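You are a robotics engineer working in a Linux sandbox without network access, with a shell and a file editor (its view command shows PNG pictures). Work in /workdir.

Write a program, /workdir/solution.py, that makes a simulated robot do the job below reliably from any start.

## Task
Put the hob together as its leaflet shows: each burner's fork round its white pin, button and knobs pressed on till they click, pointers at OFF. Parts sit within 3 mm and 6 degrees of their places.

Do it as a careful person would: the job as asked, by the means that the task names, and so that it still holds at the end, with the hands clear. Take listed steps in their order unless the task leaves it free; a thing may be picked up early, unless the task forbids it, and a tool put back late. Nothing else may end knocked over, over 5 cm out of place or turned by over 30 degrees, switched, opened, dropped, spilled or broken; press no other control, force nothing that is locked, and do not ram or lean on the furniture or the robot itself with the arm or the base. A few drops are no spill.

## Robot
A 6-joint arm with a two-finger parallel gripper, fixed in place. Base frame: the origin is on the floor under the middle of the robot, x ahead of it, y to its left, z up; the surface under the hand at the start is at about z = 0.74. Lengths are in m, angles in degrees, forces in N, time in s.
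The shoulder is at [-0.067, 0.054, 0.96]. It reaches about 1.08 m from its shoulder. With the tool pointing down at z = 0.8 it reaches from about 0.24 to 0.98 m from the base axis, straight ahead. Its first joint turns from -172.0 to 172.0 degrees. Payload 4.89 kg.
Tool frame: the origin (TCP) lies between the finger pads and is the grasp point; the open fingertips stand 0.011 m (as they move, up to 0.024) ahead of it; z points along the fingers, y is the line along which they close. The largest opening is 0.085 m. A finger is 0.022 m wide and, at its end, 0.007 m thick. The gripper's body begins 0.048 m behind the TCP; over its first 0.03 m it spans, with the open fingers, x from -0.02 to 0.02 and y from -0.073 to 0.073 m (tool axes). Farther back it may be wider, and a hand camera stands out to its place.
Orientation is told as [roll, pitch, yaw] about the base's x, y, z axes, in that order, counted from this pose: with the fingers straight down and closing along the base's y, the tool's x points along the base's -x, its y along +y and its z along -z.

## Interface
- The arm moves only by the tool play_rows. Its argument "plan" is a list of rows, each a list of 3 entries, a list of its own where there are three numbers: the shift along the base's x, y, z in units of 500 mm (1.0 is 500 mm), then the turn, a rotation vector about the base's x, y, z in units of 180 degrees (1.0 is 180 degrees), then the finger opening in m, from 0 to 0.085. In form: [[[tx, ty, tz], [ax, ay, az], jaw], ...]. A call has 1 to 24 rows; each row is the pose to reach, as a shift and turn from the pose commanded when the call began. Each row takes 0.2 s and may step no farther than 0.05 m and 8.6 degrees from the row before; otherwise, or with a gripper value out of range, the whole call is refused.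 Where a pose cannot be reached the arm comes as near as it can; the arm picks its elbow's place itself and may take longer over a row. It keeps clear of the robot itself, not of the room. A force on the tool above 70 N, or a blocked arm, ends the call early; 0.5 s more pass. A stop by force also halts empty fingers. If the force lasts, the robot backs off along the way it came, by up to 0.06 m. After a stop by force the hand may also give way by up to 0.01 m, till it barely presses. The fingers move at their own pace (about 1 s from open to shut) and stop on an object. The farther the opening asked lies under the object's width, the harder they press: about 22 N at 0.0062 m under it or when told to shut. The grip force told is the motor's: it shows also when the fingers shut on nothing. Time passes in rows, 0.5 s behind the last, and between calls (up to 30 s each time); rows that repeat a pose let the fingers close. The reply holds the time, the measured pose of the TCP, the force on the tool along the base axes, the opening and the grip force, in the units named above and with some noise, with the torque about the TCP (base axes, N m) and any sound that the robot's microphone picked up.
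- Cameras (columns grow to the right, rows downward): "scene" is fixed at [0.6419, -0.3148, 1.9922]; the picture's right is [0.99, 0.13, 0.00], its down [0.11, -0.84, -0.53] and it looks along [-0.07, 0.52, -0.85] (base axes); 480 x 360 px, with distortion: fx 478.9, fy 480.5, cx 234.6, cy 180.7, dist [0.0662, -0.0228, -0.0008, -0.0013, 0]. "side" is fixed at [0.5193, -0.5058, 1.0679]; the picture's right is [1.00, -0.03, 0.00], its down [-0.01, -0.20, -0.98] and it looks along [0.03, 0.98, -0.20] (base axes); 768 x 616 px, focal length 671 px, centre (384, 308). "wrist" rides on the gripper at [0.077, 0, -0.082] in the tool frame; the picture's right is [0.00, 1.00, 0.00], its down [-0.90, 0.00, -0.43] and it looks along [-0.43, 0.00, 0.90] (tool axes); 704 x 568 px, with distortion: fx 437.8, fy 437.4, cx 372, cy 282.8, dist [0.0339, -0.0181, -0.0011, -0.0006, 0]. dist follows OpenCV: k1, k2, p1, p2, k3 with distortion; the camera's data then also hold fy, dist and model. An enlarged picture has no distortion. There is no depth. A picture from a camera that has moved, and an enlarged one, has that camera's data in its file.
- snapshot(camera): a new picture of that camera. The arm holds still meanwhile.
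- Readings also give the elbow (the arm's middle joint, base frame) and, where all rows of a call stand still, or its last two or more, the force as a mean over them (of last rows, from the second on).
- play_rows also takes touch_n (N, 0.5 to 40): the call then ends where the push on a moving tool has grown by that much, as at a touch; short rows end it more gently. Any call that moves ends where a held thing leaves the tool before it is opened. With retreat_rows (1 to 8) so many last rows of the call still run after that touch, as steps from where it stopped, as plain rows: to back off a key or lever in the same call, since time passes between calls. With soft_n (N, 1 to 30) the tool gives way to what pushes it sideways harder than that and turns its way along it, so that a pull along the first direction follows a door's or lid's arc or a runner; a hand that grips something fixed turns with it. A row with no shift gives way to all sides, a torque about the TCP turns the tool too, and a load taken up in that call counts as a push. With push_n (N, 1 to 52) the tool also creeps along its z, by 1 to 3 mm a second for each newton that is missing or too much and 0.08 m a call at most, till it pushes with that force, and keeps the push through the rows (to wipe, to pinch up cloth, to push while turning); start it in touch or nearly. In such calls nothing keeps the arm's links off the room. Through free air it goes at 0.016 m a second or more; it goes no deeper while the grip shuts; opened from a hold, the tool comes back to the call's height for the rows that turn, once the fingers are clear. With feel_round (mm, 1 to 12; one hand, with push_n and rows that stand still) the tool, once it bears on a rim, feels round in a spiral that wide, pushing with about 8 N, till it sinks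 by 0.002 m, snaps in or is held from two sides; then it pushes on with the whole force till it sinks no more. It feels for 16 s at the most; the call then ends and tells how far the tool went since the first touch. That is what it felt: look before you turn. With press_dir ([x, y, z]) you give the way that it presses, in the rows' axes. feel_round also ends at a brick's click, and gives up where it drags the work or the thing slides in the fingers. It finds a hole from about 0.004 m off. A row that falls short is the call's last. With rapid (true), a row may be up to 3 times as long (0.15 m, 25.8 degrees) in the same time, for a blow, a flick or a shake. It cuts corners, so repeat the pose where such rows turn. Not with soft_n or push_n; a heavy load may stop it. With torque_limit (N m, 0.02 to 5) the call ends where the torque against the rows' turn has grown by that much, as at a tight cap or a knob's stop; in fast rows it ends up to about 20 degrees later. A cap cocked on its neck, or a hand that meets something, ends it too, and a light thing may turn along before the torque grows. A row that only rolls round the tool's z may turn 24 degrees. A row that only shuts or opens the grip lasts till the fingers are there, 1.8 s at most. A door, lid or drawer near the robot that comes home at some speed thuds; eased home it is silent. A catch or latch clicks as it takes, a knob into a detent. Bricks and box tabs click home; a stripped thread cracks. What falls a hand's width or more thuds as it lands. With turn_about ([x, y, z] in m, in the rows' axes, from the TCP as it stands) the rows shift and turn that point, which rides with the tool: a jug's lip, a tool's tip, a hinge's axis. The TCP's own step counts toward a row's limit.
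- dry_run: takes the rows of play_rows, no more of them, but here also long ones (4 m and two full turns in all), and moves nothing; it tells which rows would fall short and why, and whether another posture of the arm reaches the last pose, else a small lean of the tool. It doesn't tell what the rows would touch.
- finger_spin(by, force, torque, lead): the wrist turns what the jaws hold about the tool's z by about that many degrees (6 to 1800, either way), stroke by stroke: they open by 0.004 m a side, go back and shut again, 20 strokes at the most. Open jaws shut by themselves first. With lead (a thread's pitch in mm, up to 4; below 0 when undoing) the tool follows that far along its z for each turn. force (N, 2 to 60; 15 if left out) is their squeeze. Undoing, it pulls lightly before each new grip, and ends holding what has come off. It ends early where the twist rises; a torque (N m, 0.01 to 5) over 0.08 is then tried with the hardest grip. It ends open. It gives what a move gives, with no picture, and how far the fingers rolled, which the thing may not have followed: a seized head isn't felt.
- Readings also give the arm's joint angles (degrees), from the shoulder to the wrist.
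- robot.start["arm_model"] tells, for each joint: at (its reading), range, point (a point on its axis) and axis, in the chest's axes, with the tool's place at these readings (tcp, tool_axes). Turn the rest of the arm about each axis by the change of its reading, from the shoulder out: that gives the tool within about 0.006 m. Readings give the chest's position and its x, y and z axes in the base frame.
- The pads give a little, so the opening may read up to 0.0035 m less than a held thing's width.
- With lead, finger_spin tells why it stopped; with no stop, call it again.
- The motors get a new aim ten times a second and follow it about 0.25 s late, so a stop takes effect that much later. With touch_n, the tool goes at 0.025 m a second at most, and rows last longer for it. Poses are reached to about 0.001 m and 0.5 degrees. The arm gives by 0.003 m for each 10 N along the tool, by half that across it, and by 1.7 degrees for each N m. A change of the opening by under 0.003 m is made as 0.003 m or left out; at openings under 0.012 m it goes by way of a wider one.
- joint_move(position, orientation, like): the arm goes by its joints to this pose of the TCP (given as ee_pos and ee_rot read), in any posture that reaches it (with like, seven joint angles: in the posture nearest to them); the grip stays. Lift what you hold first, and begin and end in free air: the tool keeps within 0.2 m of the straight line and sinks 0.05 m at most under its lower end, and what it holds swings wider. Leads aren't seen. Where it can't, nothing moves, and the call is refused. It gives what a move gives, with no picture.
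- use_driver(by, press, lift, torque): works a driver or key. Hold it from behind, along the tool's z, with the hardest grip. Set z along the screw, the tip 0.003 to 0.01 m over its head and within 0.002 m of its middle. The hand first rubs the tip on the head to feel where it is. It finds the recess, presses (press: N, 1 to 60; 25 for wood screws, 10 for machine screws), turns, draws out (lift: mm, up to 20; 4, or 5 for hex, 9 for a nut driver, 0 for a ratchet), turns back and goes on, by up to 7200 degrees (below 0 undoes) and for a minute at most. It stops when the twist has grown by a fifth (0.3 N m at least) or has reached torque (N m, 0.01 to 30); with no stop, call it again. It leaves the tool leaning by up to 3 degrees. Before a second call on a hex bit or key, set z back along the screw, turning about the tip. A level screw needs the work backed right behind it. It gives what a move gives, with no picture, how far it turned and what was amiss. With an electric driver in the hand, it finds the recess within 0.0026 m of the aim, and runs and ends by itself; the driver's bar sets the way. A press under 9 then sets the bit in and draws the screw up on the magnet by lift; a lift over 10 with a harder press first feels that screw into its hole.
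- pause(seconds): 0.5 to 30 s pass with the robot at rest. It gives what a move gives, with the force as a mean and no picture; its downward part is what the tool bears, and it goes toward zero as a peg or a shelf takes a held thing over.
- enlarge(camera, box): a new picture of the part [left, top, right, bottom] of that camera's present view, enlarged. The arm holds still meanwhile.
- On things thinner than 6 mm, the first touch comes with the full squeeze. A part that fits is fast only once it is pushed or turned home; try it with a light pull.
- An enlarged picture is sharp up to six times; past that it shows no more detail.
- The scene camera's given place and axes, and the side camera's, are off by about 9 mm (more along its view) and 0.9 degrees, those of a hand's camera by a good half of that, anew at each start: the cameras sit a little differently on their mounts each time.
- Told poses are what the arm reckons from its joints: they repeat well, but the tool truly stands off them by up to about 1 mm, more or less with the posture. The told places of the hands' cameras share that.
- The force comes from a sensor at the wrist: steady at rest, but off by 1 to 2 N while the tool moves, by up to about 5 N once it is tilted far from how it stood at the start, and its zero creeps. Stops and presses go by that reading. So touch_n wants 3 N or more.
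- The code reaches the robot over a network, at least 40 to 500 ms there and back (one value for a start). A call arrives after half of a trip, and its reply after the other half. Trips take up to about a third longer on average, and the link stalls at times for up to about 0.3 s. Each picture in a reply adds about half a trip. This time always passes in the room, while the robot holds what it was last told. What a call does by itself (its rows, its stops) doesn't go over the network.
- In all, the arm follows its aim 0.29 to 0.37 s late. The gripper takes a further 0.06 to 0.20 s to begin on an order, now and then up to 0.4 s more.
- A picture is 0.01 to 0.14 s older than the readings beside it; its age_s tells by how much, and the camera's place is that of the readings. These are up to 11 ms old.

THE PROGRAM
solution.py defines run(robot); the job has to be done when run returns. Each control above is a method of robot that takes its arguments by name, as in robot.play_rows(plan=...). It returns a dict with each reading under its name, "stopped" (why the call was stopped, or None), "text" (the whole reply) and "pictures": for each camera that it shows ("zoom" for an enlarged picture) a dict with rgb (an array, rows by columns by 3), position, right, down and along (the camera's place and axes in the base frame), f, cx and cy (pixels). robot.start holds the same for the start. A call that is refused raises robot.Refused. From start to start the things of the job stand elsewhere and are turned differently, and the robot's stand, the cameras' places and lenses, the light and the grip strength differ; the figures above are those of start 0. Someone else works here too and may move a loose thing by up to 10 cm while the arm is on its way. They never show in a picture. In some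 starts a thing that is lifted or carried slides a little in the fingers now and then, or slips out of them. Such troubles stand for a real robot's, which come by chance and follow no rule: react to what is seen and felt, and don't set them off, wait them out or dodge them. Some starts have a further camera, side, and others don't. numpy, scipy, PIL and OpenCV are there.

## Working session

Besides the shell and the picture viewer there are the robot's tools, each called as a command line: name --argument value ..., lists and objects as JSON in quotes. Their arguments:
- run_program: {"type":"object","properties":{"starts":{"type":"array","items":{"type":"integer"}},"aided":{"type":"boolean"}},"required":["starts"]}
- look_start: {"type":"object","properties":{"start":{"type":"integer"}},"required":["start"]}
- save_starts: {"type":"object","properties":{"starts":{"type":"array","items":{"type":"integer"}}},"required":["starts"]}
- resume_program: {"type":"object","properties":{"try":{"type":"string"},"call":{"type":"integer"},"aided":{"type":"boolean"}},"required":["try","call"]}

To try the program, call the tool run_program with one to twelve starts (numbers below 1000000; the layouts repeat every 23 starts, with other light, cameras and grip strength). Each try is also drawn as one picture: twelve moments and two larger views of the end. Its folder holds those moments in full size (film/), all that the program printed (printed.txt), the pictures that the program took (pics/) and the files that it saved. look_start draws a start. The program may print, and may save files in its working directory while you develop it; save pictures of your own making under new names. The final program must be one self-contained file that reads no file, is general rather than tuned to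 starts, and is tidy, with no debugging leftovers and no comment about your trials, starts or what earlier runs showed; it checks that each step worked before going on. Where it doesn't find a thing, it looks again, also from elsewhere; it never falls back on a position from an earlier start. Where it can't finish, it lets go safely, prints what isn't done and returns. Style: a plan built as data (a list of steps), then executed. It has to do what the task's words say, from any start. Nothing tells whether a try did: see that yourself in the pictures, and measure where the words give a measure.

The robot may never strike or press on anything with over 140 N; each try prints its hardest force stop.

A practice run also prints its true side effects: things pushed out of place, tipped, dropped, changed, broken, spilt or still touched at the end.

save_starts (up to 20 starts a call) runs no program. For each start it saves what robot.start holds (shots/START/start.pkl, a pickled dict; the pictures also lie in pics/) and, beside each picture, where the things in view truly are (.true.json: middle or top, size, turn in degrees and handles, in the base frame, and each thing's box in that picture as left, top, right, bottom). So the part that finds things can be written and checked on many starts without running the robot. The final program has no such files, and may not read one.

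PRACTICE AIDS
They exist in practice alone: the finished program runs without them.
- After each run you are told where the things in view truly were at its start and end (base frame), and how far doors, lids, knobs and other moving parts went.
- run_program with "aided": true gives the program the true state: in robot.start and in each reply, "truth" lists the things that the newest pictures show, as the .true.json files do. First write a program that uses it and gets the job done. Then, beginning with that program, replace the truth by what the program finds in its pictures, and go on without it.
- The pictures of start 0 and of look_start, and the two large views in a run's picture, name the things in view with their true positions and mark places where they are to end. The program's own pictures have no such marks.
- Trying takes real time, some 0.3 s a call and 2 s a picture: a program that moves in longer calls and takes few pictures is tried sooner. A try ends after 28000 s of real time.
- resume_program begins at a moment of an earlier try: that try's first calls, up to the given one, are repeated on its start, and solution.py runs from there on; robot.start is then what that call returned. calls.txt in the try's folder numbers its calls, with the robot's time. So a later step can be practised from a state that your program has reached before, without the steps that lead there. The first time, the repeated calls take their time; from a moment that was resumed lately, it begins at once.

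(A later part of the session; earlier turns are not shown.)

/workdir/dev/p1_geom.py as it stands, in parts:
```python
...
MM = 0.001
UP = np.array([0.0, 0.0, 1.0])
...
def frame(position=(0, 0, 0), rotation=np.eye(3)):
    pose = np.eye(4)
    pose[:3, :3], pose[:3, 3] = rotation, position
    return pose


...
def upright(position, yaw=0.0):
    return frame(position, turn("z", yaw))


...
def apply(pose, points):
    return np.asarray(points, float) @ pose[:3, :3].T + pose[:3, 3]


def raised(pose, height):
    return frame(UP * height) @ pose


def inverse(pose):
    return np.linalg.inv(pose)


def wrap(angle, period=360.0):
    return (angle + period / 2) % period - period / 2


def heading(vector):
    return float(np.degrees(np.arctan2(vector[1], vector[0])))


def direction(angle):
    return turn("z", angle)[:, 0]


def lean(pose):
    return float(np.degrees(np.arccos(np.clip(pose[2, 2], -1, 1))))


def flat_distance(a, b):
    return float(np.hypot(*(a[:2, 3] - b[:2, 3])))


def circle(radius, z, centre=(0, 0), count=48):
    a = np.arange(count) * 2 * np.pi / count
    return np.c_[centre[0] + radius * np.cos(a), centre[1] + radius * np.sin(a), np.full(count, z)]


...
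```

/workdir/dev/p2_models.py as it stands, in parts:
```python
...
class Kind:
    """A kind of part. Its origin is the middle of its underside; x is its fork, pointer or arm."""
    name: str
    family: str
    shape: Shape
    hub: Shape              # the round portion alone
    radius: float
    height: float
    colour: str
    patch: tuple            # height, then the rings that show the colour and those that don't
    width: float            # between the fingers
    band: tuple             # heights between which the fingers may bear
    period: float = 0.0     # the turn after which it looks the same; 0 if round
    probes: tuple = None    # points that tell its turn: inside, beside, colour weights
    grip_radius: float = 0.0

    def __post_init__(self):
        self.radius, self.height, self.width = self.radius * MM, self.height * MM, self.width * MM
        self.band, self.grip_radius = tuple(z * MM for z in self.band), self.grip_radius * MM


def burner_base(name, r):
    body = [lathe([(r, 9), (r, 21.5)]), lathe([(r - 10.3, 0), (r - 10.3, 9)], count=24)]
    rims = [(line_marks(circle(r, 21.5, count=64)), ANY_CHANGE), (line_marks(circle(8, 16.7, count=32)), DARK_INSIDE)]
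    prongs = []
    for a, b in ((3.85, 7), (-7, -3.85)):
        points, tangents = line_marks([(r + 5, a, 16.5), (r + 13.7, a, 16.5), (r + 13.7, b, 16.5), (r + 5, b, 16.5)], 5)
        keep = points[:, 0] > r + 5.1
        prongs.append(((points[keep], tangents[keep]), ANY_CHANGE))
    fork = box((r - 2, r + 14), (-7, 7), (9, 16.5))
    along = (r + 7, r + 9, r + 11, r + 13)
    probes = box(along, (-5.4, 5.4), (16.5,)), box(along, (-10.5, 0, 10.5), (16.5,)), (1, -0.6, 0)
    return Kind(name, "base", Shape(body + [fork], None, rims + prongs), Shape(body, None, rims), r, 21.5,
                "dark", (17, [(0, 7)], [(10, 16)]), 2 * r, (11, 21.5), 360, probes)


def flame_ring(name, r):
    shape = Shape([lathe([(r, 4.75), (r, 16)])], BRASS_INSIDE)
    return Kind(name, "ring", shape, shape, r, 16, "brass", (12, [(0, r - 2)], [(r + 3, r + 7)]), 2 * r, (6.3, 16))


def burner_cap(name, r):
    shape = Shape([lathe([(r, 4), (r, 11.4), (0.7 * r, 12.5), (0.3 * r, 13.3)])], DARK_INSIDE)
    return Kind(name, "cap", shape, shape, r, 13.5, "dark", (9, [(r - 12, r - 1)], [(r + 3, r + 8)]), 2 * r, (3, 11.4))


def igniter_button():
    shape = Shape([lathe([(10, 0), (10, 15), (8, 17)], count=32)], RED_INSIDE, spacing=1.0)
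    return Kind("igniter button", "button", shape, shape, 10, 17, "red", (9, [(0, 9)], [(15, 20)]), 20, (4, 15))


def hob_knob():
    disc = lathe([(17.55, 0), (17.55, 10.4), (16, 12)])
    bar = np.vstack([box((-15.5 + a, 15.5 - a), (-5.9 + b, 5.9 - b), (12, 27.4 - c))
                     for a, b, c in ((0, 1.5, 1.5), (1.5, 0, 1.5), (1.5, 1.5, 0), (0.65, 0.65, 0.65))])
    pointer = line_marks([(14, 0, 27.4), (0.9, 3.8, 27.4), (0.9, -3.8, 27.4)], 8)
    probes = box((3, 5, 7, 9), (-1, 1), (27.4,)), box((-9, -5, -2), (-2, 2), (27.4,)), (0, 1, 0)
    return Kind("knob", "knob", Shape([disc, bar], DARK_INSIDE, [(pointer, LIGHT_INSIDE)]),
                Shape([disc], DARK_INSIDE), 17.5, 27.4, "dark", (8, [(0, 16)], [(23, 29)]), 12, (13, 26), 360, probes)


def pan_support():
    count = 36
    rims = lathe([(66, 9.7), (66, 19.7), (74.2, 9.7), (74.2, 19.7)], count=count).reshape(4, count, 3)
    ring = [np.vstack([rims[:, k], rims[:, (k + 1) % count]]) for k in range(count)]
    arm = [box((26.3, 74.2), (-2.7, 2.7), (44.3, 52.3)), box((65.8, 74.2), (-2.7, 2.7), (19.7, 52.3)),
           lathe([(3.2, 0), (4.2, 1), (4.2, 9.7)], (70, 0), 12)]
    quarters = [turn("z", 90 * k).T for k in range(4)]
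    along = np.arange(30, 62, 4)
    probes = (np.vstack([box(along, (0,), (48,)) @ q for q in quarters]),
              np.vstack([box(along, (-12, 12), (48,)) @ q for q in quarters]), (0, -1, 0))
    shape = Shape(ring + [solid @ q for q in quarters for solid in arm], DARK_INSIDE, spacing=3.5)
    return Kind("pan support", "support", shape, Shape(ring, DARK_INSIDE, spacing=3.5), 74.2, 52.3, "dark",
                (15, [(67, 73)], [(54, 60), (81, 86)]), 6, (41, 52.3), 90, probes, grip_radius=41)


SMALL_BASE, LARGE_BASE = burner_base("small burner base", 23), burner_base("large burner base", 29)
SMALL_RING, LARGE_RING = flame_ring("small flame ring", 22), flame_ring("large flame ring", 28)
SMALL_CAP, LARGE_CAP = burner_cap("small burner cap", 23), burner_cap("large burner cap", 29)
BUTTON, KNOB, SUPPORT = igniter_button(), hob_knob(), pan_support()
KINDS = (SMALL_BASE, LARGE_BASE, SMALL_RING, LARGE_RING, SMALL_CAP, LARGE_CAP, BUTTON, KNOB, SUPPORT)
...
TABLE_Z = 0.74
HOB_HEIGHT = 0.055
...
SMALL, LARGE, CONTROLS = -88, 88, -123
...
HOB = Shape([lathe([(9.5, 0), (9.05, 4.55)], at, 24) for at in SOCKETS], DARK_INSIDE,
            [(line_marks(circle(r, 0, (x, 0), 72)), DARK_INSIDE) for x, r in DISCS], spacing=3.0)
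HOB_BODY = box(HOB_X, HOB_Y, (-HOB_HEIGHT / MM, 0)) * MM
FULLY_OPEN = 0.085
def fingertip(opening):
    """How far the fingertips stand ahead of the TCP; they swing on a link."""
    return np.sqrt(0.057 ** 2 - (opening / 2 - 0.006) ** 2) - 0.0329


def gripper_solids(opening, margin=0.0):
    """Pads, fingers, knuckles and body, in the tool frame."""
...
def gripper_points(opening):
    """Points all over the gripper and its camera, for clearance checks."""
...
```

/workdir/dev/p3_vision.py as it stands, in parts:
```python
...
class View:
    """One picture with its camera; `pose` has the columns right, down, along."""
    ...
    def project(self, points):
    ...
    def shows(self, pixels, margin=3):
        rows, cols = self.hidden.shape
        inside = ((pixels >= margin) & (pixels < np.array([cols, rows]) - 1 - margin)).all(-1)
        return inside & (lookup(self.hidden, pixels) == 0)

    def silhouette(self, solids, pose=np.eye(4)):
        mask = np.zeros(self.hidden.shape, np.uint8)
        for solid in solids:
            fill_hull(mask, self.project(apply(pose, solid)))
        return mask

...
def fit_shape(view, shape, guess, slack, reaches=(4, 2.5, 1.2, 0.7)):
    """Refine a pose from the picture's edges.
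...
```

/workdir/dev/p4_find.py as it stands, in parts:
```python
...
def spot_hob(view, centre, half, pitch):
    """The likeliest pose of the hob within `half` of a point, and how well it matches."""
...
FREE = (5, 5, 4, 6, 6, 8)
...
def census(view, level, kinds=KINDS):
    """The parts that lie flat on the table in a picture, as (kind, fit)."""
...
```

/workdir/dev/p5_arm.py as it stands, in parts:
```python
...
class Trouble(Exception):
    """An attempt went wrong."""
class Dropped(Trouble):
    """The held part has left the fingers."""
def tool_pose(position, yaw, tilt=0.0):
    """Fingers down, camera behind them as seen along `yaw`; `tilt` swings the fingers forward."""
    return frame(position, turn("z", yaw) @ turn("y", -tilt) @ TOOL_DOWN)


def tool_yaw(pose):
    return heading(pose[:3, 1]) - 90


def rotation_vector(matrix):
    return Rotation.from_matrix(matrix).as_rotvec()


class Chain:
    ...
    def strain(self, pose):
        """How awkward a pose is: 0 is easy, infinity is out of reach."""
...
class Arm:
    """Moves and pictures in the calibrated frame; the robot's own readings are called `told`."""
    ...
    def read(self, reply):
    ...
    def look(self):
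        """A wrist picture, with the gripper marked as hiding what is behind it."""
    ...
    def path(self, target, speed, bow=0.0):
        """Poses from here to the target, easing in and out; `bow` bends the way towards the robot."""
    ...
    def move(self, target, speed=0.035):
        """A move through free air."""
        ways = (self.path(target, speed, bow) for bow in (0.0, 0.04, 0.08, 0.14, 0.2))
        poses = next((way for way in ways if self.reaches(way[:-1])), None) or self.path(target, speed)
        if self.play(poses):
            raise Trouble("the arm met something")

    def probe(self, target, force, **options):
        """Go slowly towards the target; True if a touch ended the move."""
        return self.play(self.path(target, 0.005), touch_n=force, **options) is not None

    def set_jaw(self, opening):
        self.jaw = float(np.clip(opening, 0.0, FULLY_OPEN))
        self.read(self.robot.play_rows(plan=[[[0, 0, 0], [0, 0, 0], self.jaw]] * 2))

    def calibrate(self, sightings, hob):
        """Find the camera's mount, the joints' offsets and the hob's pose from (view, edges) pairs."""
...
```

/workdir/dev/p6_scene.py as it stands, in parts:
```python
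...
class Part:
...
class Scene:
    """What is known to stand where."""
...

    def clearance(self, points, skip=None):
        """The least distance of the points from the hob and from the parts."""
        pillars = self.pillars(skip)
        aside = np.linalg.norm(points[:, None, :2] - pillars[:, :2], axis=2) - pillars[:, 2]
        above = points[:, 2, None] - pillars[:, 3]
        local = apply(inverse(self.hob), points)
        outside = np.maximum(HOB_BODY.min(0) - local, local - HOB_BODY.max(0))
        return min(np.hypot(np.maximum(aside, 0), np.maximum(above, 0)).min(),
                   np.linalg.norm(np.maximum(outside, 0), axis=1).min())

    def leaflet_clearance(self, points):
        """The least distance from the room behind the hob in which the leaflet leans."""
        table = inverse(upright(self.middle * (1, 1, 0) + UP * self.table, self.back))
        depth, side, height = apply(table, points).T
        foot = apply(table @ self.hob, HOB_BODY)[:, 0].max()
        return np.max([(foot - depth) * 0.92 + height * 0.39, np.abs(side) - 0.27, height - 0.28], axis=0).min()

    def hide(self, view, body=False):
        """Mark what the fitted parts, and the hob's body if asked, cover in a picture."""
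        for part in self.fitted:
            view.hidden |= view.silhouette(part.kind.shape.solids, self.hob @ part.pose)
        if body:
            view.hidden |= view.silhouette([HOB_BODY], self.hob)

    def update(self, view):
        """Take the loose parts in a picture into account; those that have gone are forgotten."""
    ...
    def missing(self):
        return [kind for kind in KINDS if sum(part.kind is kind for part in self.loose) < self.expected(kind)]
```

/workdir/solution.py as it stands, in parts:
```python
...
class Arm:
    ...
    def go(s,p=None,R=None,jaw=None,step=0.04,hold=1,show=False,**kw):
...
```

```bash
cd /workdir; python3 - <<'E'
s=open('dev/p2_models.py').read()
s=s.replace("band: tuple             # heights between which the fingers may bear","band: tuple             # the fingertips' lowest height, and the height at which they bear")
for a,b in (("(11, 21.5), 360","(11, 16.5), 360"),("(6.3, 16))","(6.3, 11))"),("(3, 11.4))","(3, 7.7))"),("20, (4, 15))","20, (4, 9.5))"),("(13, 26)","(13, 20)"),("(41, 52.3)","(34, 48.3)")):
    assert a in s; s=s.replace(a,b)
s+='''
# -------------------------------------------------------------------- plan

@dataclass(eq=False)
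class Step:
    label: str
    kind: Kind
    seat: tuple             # x, y, z (mm) and turn of the part in the hob's frame
    lead_in: float          # mm above the seat at which the part is still free
    clicks: bool = False

    def place(self, hob):
        return hob @ upright(np.array(self.seat[:3]) * MM, self.seat[3])


PLAN = [
    Step("small burner base", SMALL_BASE, (SMALL, 0, 2.5, 90), 20),
    Step("large burner base", LARGE_BASE, (LARGE, 0, 2.5, 90), 20),
    Step("small flame ring", SMALL_RING, (SMALL, 0, 19.3, 0), 5),
    Step("large flame ring", LARGE_RING, (LARGE, 0, 19.3, 0), 5),
    Step("small burner cap", SMALL_CAP, (SMALL, 0, 31.3, 0), 4),
    Step("large burner cap", LARGE_CAP, (LARGE, 0, 31.3, 0), 4),
    Step("igniter button", BUTTON, (0, CONTROLS, 1, 0), 8, clicks=True),
    Step("left knob", KNOB, (SMALL, CONTROLS, 1, 90), 9, clicks=True),
    Step("right knob", KNOB, (LARGE, CONTROLS, 1, 90), 9, clicks=True),
    Step("pan support of the small burner", SUPPORT, (SMALL, 0, 0, 45), 5),
    Step("pan support of the large burner", SUPPORT, (LARGE, 0, 0, 45), 5),
]

'''
open('dev/p2_models.py','w').write(s)
s=open('dev/p6_scene.py').read()
s=s.replace('''    def clearance(self, points, skip=None):
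        """The least distance of the points from the hob and from the parts."""
        pillars = self.pillars(skip)
''','''    def clearance(self, points, skip=None, seat=None):
        """The least distance of the points from the hob and the parts, but for what carries `seat`."""
        pillars = self.pillars(skip)
        if seat is not None:
            pillars = pillars[np.linalg.norm(pillars[:, :2] - seat[:2, 3], axis=1) > 0.005]
''')
open('dev/p6_scene.py','w').write(s)
E
cat > dev/p7_job.py <<'E'

# ------------------------------------------------------------------ grasps

SPARE_OPENING = 0.012


@dataclass
class Grasp:
    part: Part
    hold: np.ndarray        # the tool's pose in the part's frame
    spin: float             # the part's turn on its seat, among the equally good ones
    cost: float


def hold_on(kind, yaw, tilt):
    """The tool's pose in the part's frame."""
    lowest, bearing = kind.band
    sine, cosine = np.sin(np.radians(abs(tilt))), np.cos(np.radians(tilt))
    depth = min(0.008, (bearing - lowest - 0.009 * sine) / cosine)
    return tool_pose((kind.grip_radius, 0, bearing), yaw, tilt) @ frame((0, 0, depth - fingertip(kind.width)))


def grasp_choices(kind):
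    """Turns of the part that look the same, and the hand's yaws and tilts on it."""
    same = np.arange(0, 360, kind.period or 15)
    yaws = {"base": [d + e for d in (0, 180) for e in (-36, -24, -12, 0, 12, 24, 36)],
            "knob": [0, 180], "support": [0, 180]}.get(kind.family, [0])
    tilts = range(-40, 41, 5) if kind is SUPPORT else range(-21, 22, 7)
    return same, yaws, sorted(tilts, key=abs)


def pose_cost(scene, chain, pose, points, rise, **excused):
    """What speaks against working at a tool pose: nearness of other things, and a strained arm."""
    cloud = apply(pose, points)
    room = scene.clearance(cloud, **excused)
    cost = 4 * max(0.0, 1 - room / 0.012) ** 2 + 30 * (room < 0.001)
    cost += 5 * np.clip(1 - scene.leaflet_clearance(cloud) / 0.025, 0, 3)
    cost += chain.strain(pose)
    return cost if np.isinf(cost) else cost + 0.3 * chain.strain(raised(pose, rise))


def plan_grasp(scene, chain, part, seat):
    """The cheapest way to hold a part that serves both where it lies and on its seat."""
    kind = part.kind
    same, yaws, tilts = grasp_choices(kind)
    points = gripper_points(kind.width + SPARE_OPENING)
    top = scene.ceiling() + CARRY_ROOM
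    best = Grasp(part, None, 0.0, np.inf)
    for tilt in tilts:
        for yaw in yaws:
            cost = abs(tilt) / 14 + abs(wrap(yaw, 180)) / 120
            if cost >= best.cost:
                continue
            hold = hold_on(kind, yaw, tilt)
            turned = [upright((0, 0, 0), spin) for spin in same]
            fetch = [pose_cost(scene, chain, part.pose @ t @ hold, points, top - part.pose[2, 3], skip=part)
                     for t in turned]
            if cost + min(fetch) >= best.cost:
                continue
            put = [pose_cost(scene, chain, seat @ t @ hold, points, top - seat[2, 3], skip=part, seat=seat)
                   for t in turned]
            cost += min(fetch) + min(put)
            if cost < best.cost:
                first, second = np.argmin(fetch), np.argmin(put)
                best = Grasp(part, turned[first] @ hold, same[second] - same[first], cost)
    return best


# --------------------------------------------------------------------- job

CARRY_ROOM = 0.02
ATTEMPTS = 6
IN_HAND = (3, 3, 3, 4, 4, 4)


class Job:
    def __init__(self, robot):
        self.robot = robot
        self.arm = Arm(robot)
        self.scene = Scene(self.arm.chain.foot)
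        self.held = None        # the kind of part in the fingers
        self.grip = None        # its pose in the tool frame

    # ---- getting about

    def lowest(self, pose):
        """The height of the lowest point of the hand and what it holds."""
        points = gripper_points(self.arm.opening)
        if self.held:
            points = np.vstack([points, apply(self.grip, circle(self.held.radius, 0))])
        return apply(pose, points)[:, 2].min()

    def lifted(self, pose):
        """The pose raised, if need be, until hand and load are above everything."""
        ceiling = TABLE_Z + 0.15 if self.scene.hob is None else self.scene.ceiling()
        return raised(pose, max(0.0, ceiling + CARRY_ROOM - self.lowest(pose)))

    def rise(self):
        here = self.arm.pose
        above = self.lifted(here)
        if above[2, 3] > here[2, 3] + 0.004:
            self.arm.move(above, 0.018)

    def travel(self, target):
        """Go to the target, or to above it if it lies low, by a way that leads over everything."""
        self.rise()
        self.arm.move(self.lifted(target), 0.03 if self.held else 0.045)

    def look_at(self, point, yaw, distance, tilt=0.0):
        """A picture of a point; the hand stays nearer to the robot if it has to."""
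        point = np.asarray(point, float)
        inward = direction(heading(self.scene.foot - point))
        for back in np.arange(0, 0.36, 0.03):
            camera = tool_pose((0, 0, 0), yaw, tilt) @ self.arm.camera
            pose = tool_pose(point + back * inward - distance * camera[:3, 2] - camera[:3, 3], yaw, tilt)
            pose = self.lifted(pose)
            clear = (self.scene.hob is None
                     or self.scene.leaflet_clearance(apply(pose, gripper_points(FULLY_OPEN))) > 0.01)
            if clear and self.arm.chain.strain(pose) < 1.6:
                self.travel(pose)
                return self.arm.look()
        return None

    def bearing(self, point):
        return heading(point - self.scene.foot)

    # ---- finding the hob

    def hob_guesses(self):
        """Places to look for the hob: where the fixed camera sees it, then all round the robot."""
        foot = self.scene.foot
        fixed = View(self.robot.snapshot(camera="scene")["pictures"]["scene"])
        pose, _ = spot_hob(fixed, foot, 1.1, 0.007)
        if pose is not None:
            yield pose[:3, 3]
        first = self.bearing(self.arm.pose[:3, 3])
        for swing in (0, 30, -30, 60, -60, 90, -90):
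            yield foot + 0.75 * direction(first + swing) + UP * (TABLE_Z + HOB_HEIGHT)

    def sight_hob(self, view, near):
        """A fit of the hob in a wrist picture, searched for round a point."""
        pose, match = spot_hob(view, near, 0.3, 0.004)
        if match < 0.4:
            return None
        fit = fit_shape(view, HOB, pose, (8, 8, 8, 1, 1, 2), (9, 6, 3, 1.5, 1))
        dev('sight', round(match, 2), round(fit.score, 2), round(fit.seen, 2))  # DEV
        return fit if fit.score > 0.6 and fit.seen > 0.45 else None

    def find_hob(self):
        """Find the hob, and calibrate the wrist camera on it from all sides."""
        for guess in self.hob_guesses():
            view = self.look_at(guess, self.bearing(guess), 0.40)
            fit = view and self.sight_hob(view, guess)
            if fit:
                break
        else:
            raise Trouble("the hob was not found")
        self.scene.hob = upright(fit.pose[:3, 3], heading(fit.pose[:3, 0]))
        sightings = [(view, fit.edges)]
        for swing, tilt in ((0, 25), (-75, 15), (-90, -12), (-30, -15), (75, 15), (90, -12), (140, 0), (20, 0)):
            centre = self.scene.hob[:3, 3]
            view = self.look_at(centre, self.bearing(centre) + swing, 0.33, tilt)
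            fit = view and fit_shape(view, HOB, self.scene.hob, (6, 6, 6, 1, 1, 1), (14, 9, 5, 2.5, 1.2, 0.8))
            dev('calib', swing, tilt, fit and (round(fit.score, 2), round(fit.seen, 2)))  # DEV
            if fit and fit.score > 0.6 and fit.seen > 0.4:
                sightings.append((view, fit.edges))
                self.scene.hob = self.arm.calibrate(sightings, self.scene.hob)
        dev('mount', self.arm.mount[:3] / MM, np.degrees(self.arm.mount[3:]), 'offsets', np.degrees(self.arm.offsets), 'hob', self.scene.hob[:3, 3] / MM, heading(self.scene.hob[:3, 0]), 'res', np.array([np.median(np.abs(((v.project(apply(self.scene.hob, p)) - f) * n).sum(1))) for v, (p, n, f) in sightings]))  # DEV
        if len(sightings) < 4:
            raise Trouble("the hob could not be seen from enough sides")

    def track_hob(self, view):
        """The hob's pose as this picture shows it, which is the best to aim by from here."""
        hidden = view.hidden.copy()
        self.scene.hide(view)
        if self.held:
            view.hidden |= cv2.dilate(view.silhouette(self.held.shape.solids, view.hand @ self.grip), np.ones((7, 7)))
        fit = fit_shape(view, HOB, self.scene.hob, (0.6, 0.6, 0.4, 0.08, 0.08, 0.1), (2, 1, 0.7))
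        view.hidden = hidden
        dev('  hob', round(fit.score, 2), round(fit.seen, 2), delta(self.scene.hob, fit.pose))  # DEV
        return fit.pose if fit.score > 0.5 else self.scene.hob

    # ---- finding the parts

    def survey(self, wanted):
        """Look over the table until all parts of the wanted kinds are known."""
        table = upright(self.scene.middle * (1, 1, 0) + UP * self.scene.table, self.scene.back)
        spots = [(-0.03, -0.35, 0), (-0.13, 0, 0), (-0.03, 0.35, 0),
                 (-0.12, 0.22, 35), (0.12, 0.4, -20), (-0.1, 0.55, 0), (-0.12, -0.22, -35), (0.12, -0.4, 20),
                 (-0.1, -0.55, 0), (-0.2, 0, 70), (0.05, -0.25, 60), (0.05, 0.25, -60)]
        for depth, side, swing in spots:
            if not set(wanted) & set(self.scene.missing()):
                return
            view = self.look_at(apply(table, (depth, side, 0)), self.scene.back + swing, 0.42, -8)
            if view:
                seen = self.scene.update(view)
                dev('survey', depth, side, [p.kind.name for p in seen], 'missing', [k.name for k in self.scene.missing()])  # DEV

    def choose(self, step):
        """The best grasp on any of the loose parts that would serve for a step."""
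        if not any(part.kind is step.kind for part in self.scene.loose):
            self.survey([step.kind])
        seat = step.place(self.scene.hob)
        parts = [part for part in self.scene.loose if part.kind is step.kind]
        if not parts:
            raise Trouble("the part was not found")
        for part in sorted(parts, key=lambda p: flat_distance(p.pose, seat)):
            grasp = plan_grasp(self.scene, self.arm.chain, part, seat)
            if grasp.hold is not None:
                return grasp
        raise Trouble("the part is out of reach")

    def find_again(self, part):
        """Look from here; the same part as now seen, or None if it is not where it was."""
        seen = self.scene.update(self.arm.look())
        near = [p for p in seen if p.kind is part.kind and flat_distance(p.pose, part.pose) < 0.015]
        return near[0] if near else None

    # ---- fetching

    def fetch(self, step):
        """Pick up a part for the step; returns the turn it is to have on its seat."""
        kind, arm = step.kind, self.arm
        for _ in range(5):
            grasp = self.choose(step)
            dev(' grasp', grasp.part.pose[:3, 3] / MM, 'yaw', round(tool_yaw(grasp.part.pose @ grasp.hold)), 'tilt', round(180 - lean(grasp.hold)), 'cost', round(grasp.cost, 2))  # DEV
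            arm.jaw = kind.width + SPARE_OPENING
            self.travel(grasp.part.pose @ grasp.hold)
            part = self.find_again(grasp.part)
            if part is None:
                dev('  not there')  # DEV
                self.scene.loose = [p for p in self.scene.loose if p is not grasp.part]
                if not any(p.kind is kind for p in self.scene.loose):
                    self.look_round(grasp.part.pose[:3, 3], kind)
                continue
            pose = like(part.pose, grasp.part.pose, kind)
            dev('  seen', delta(grasp.part.pose, pose))  # DEV
            points = apply(pose @ grasp.hold, gripper_points(arm.jaw))
            turned = abs(wrap(heading(pose[:3, 0]) - heading(grasp.part.pose[:3, 0])))
            if turned > 8 or (self.scene.clearance(points, skip=part) < 0.001 and grasp.cost < 30):
                continue
            arm.move(raised(pose @ grasp.hold, kind.height - kind.band[0] + 0.012), 0.025)
            fit = fit_shape(arm.look(), kind.shape, pose, (1.5, 1.5, 0.5, 0.3, 0.3, 2), (2, 1, 0.6))
            dev('  close', round(fit.score, 2), round(fit.seen, 2), delta(pose, fit.pose))  # DEV
            if fit.score < 0.45:
                continue
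            pose = fit.pose
            if arm.probe(pose @ grasp.hold, 6) and arm.pose[2, 3] > (pose @ grasp.hold)[2, 3] + 0.002:
                raise Trouble("the fingers met something on the way down")
            arm.set_jaw(0.0)
            dev('  width', arm.opening / MM, arm.force)  # DEV
            if not max(kind.width - 0.004, 0.002) < arm.opening < kind.width + 0.003:
                raise Trouble("the fingers missed the part")
            self.scene.loose.remove(part)
            self.held, self.grip = kind, inverse(arm.pose) @ pose
            return grasp.spin
        raise Trouble("the part was not where it had been seen")

    def look_round(self, point, kind):
        """Look for a kind of part round a point, from several sides."""
        point = point * (1, 1, 0) + UP * self.scene.table
        for swing, distance in ((0, 0.33), (60, 0.36), (-60, 0.36)):
            view = self.look_at(point, self.bearing(point) + swing, distance, -8)
            if view and any(part.kind is kind for part in self.scene.update(view)):
                return

    def check_grip(self, view):
        """Measure how the part sits in the fingers."""
        kind = self.held
        if self.arm.opening < max(kind.width - 0.006, 0.0015):
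            raise Dropped("the fingers are empty")
        guess = view.hand @ self.grip
        fit = fit_shape(view, kind.shape, guess, IN_HAND, (2.5, 1.5, 0.8, 0.5))
        dev('  grip', round(fit.score, 2), round(fit.seen, 2), delta(guess, fit.pose))  # DEV
        if fit.score > 0.4:
            self.grip = inverse(view.hand) @ fit.pose

    # ---- fitting

    def fit_on(self, step, spin):
        """Bring the held part to its seat, push it home and let go."""
        arm, spun = self.arm, upright((0, 0, 0), spin)
        self.rise()
        self.check_grip(arm.look())
        self.travel(step.place(self.scene.hob) @ spun @ inverse(self.grip))
        view = arm.look()
        self.check_grip(view)
        seat = step.place(self.track_hob(view)) @ spun
        hover = raised(seat, step.lead_in * MM + 0.008)
        arm.move(hover @ inverse(self.grip), 0.015)
        view = arm.look()
        self.check_grip(view)
        self.track_hob(view)  # DEV
        arm.move(hover @ inverse(self.grip), 0.015)
        touched = arm.probe(raised(seat, -0.004) @ inverse(self.grip), 5)
        dev('  touch', touched, delta(seat, arm.pose @ self.grip), arm.force)  # DEV
        if step.clicks:
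            for force in (10, 20, 30, 40):
                arm.sounds = ""
                touched = arm.probe(raised(seat, -0.02) @ inverse(self.grip), force)
                dev('  press', force, touched, delta(seat, arm.pose @ self.grip), arm.force, arm.sounds)  # DEV
                if arm.sounds:
                    break
        self.check_grip(arm.look())  # DEV
        self.let_go()
        view = arm.look()
        seat = step.place(self.track_hob(view)) @ spun
        fit = fit_shape(view, step.kind.shape, seat, FREE, (3, 1.5, 0.8))
        dev('  seated', round(fit.score, 2), round(fit.seen, 2), delta(seat, fit.pose))  # DEV
        self.scene.fitted.append(Part(step.kind, step.place(np.eye(4))))

    def let_go(self):
        """Open the fingers and lift them clear."""
        if self.arm.jaw == 0:
            self.arm.set_jaw(max(self.arm.opening, self.held.width if self.held else 0) + SPARE_OPENING)
        self.held = None
        self.rise()

    def do(self, step):
        """Carry out one step, with further attempts; True if it is done."""
        for _ in range(ATTEMPTS):
            try:
                dev(step.label)  # DEV
                self.fit_on(step, self.fetch(step))
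                return True
            except Trouble as trouble:
                print(f"{step.label}: {trouble}")
                where = self.arm.pose[:3, 3]
                self.let_go()
                self.look_round(where, step.kind)
        return False


def like(pose, other, kind):
    """Of the poses in which a part looks the same, the one turned most like `other`."""
    difference = wrap(heading(other[:3, 0]) - heading(pose[:3, 0]))
    return pose @ upright((0, 0, 0), difference - wrap(difference, kind.period) if kind.period else difference)


def run(robot):
    job = Job(robot)
    job.find_hob()
    job.survey(KINDS)
    for step in PLAN:
        if not job.do(step):
            print("not done:", step.label)
            break
    job.look_at(job.scene.middle, job.scene.back, 0.36)
E
cat > dev/dev_tail.py <<'E'


import pickle as _pickle, time as _time
np.set_printoptions(precision=2, suppress=True, linewidth=220)
_REC = {'n': 0, 'log': []}


def dev(*a):
    print(f"[{_REC['n']}]", *a)


def delta(a, b):
    d = b[:3, 3] - a[:3, 3]
    w = np.degrees(rotation_vector(b[:3, :3] @ a[:3, :3].T))
    return 'd(%.1f %.1f %.1f | %.1f %.1f %.1f)' % (*(d / MM), *w)


class _Rec:
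    def __init__(s, r):
        s.r = r; s.start = r.start; s.Refused = r.Refused

    def __getattr__(s, name):
        def call(**kw):
            _REC['n'] += 1
            rep = getattr(s.r, name)(**kw)
            light = dict(rep); light['pictures'] = {c: {k: v for k, v in p.items() if k != 'rgb'} for c, p in rep.get('pictures', {}).items()}
            _REC['log'].append((name, kw, light))
            if rep.get('heard') or (rep.get('stopped') and 'touch_n' not in kw):
                dev('    !', rep.get('clock'), rep.get('heard'), rep.get('stopped'), rep.get('ee_pos'), rep.get('gripper_width'))
            return rep
        return call


_run = run


def run(robot):
    t = _time.time()
    try:
        _run(_Rec(robot))
    finally:
        _pickle.dump((robot.start, _REC['log']), open('rec.pkl', 'wb'))
        print('real', round(_time.time() - t), 'cpu', round(_time.process_time()))
E
cat > dev/build.sh <<'E'
#!/bin/bash
cd /workdir
cat dev/p1_geom.py dev/p2_models.py dev/p3_vision.py dev/p4_find.py dev/p5_arm.py dev/p6_scene.py dev/p7_job.py > dev/all.py
if [ "$1" = final ]; then grep -v '# DEV$' dev/all.py > solution.py; else cat dev/all.py dev/dev_tail.py > solution.py; fi
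cat dev/all.py dev/dev_tail.py > dev/sol.py
python3 -m py_compile solution.py
E
chmod +x dev/build.sh; dev/build.sh
cat > dev/t_off.py <<'E'
import sys,pickle,json,time; sys.path.insert(0,'dev')
from sol import *
NAME={'hob knob':'knob'}
KN={k.name:k for k in KINDS}
def truth_parts(T):
    out=[]
    for t in T:
        k=KN.get(NAME.get(t['name'],t['name']))
        if k is None: continue
        yaw=t['yaw']+(45 if k is SUPPORT else 90); c=np.array(t['centre']); c[2]=t['foot_top_z'][0]
        if k.family=='base': c-=.007*direction(yaw)
        out.append(Part(k,upright(c,yaw)))
    return out
def truth_hob(T):
    h=[t for t in T if 'table' in t['name']][0]; return upright([*h['centre'][:2],.795],h['yaw'])@frame((0,.025,0))
if __name__=='__main__':
  for s in range(23):
    d=pickle.load(open(f'shots/{s}/start.pkl','rb')); T=json.load(open(f'shots/{s}/pics/000_scene.true.json'))['things']
    t0=time.time(); p,sc=spot_hob(View(d['pictures']['scene']),np.array([.06,0,0]),1.1,.007); t1=time.time()
    v=View(d['pictures']['wrist']); hand=tool_pose(d['ee_pos'],0); v.hidden=v.silhouette(gripper_solids(.085,3),hand)|v.silhouette([HOB_BODY],truth_hob(T))
    c=census(v,.74); P=truth_parts(T)
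    vis=[q for q in P if v.shows(v.project(apply(q.pose,circle(q.kind.radius,0.01)))).mean()>.8]
    bad=[(k.name,round(f.score,2)) for k,f in c if not any(q.kind is k and flat_distance(q.pose,f.pose)<.025 and (not k.period or abs(wrap(heading(q.pose[:3,0])-heading(f.pose[:3,0]),k.period))<10) for q in P)]
    miss=[q.kind.name for q in vis if not any(q.kind is k and flat_distance(q.pose,f.pose)<.025 for k,f in c)]
    print(s,round(sc,2),delta(truth_hob(T),p),round(t1-t0,1),round(time.time()-t1,1),len(vis),[round(f.score,2) for k,f in c],'BAD',bad,'MISS',miss)
E
python3 dev/t_off.py
```

```text
0 0.85 d(24.3 11.6 0.0 | 0.0 0.0 -1.0) 0.2 0.7 3 [0.87, 0.98, 0.93] BAD [] MISS []
1 0.76 d(0.8 27.3 0.0 | 0.0 0.0 -0.0) 0.2 1.1 5 [1.0, 1.0, 1.0, 0.99, 0.96, 0.93] BAD [] MISS []
2 0.72 d(2.6 -4.9 0.0 | 0.0 0.0 -1.0) 0.2 1.0 4 [1.0, 1.0, 0.94, 0.93, 0.92] BAD [] MISS []
3 0.7 d(11.1 -26.4 0.0 | 0.0 0.0 -1.0) 0.2 1.1 3 [0.99, 0.97, 0.88] BAD [] MISS []
4 0.74 d(10.4 22.3 0.0 | 0.0 0.0 -0.0) 0.3 1.3 3 [1.0, 0.98, 0.96, 0.63] BAD [] MISS []
5 0.8 d(-17.4 -29.0 0.0 | 0.0 0.0 0.0) 0.2 0.7 3 [0.6, 0.57] BAD [('small burner base', 0.6), ('knob', 0.57)] MISS ['large burner base', 'igniter button']
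6 0.74 d(8.3 5.8 0.0 | 0.0 0.0 -0.0) 0.2 1.1 5 [1.0, 1.0, 0.98, 0.97, 0.92, 0.65] BAD [] MISS []
7 0.74 d(-12.7 9.3 0.0 | 0.0 0.0 -0.0) 0.2 1.1 4 [1.0, 0.98, 0.97, 0.95, 0.94] BAD [] MISS []
8 0.78 d(-15.7 7.3 0.0 | 0.0 0.0 1.0) 0.2 0.7 3 [0.83, 0.96, 0.89] BAD [] MISS []
9 0.78 d(12.3 -23.4 0.0 | 0.0 0.0 0.0) 0.2 0.9 7 [1.0, 0.98, 0.98, 0.87, 0.78, 0.73, 0.61] BAD [] MISS []
10 0.79 d(39.7 -16.0 0.0 | 0.0 0.0 1.0) 0.2 0.9 4 [1.0, 0.94, 0.84, 0.8] BAD [] MISS []
11 0.81 d(-16.6 28.0 0.0 | 0.0 0.0 2.0) 0.2 1.0 3 [0.62, 0.74, 0.7] BAD [('large burner base', 0.62)] MISS ['small burner base']
12 0.81 d(39.6 -10.9 0.0 | 0.0 0.0 -1.0) 0.2 0.8 5 [1.0, 1.0, 0.96, 0.9, 0.84] BAD [] MISS []
13 0.79 d(-13.6 -8.7 0.0 | 0.0 0.0 -0.0) 0.2 0.9 3 [1.0, 0.98, 0.93, 0.92] BAD [('knob', 0.92)] MISS []
14 0.84 d(12.3 3.4 0.0 | 0.0 0.0 0.0) 0.2 1.0 4 [1.0, 0.75, 0.81, 0.78, 0.77, 0.6] BAD [('small burner base', 0.78)] MISS []
15 0.7 d(21.7 2.0 0.0 | 0.0 0.0 0.0) 0.2 1.0 3 [1.0, 1.0, 0.98, 0.94] BAD [] MISS []
16 0.76 d(-5.7 -3.7 0.0 | 0.0 0.0 -0.0) 0.2 1.3 7 [1.0, 1.0, 0.96, 0.96, 0.95, 0.94, 0.9] BAD [] MISS []
17 0.76 d(6.6 -25.0 0.0 | 0.0 0.0 -0.0) 0.2 1.1 7 [0.96, 1.0, 1.0, 0.95, 0.94, 0.92, 0.87, 0.79] BAD [] MISS []
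18 0.81 d(-1.4 1.0 0.0 | 0.0 0.0 -0.0) 0.3 0.9 4 [1.0, 0.95, 0.95, 0.91, 0.89] BAD [] MISS []
19 0.76 d(19.5 1.3 0.0 | 0.0 0.0 1.0) 0.2 1.3 5 [1.0, 0.98, 0.97, 0.97, 0.96, 0.91] BAD [] MISS []
20 0.76 d(-31.3 -2.0 0.0 | 0.0 0.0 1.0) 0.2 1.2 4 [1.0, 0.97, 0.95, 0.92, 0.89] BAD [] MISS []
21 0.81 d(9.3 16.6 0.0 | 0.0 0.0 -1.0) 0.2 0.9 5 [1.0, 0.96, 0.93, 0.93, 0.92, 0.91] BAD [] MISS []
22 0.82 d(5.0 -27.3 0.0 | 0.0 0.0 0.0) 0.2 1.4 5 [1.0, 1.0, 1.0, 0.95, 0.94] BAD [] MISS ['knob']
```

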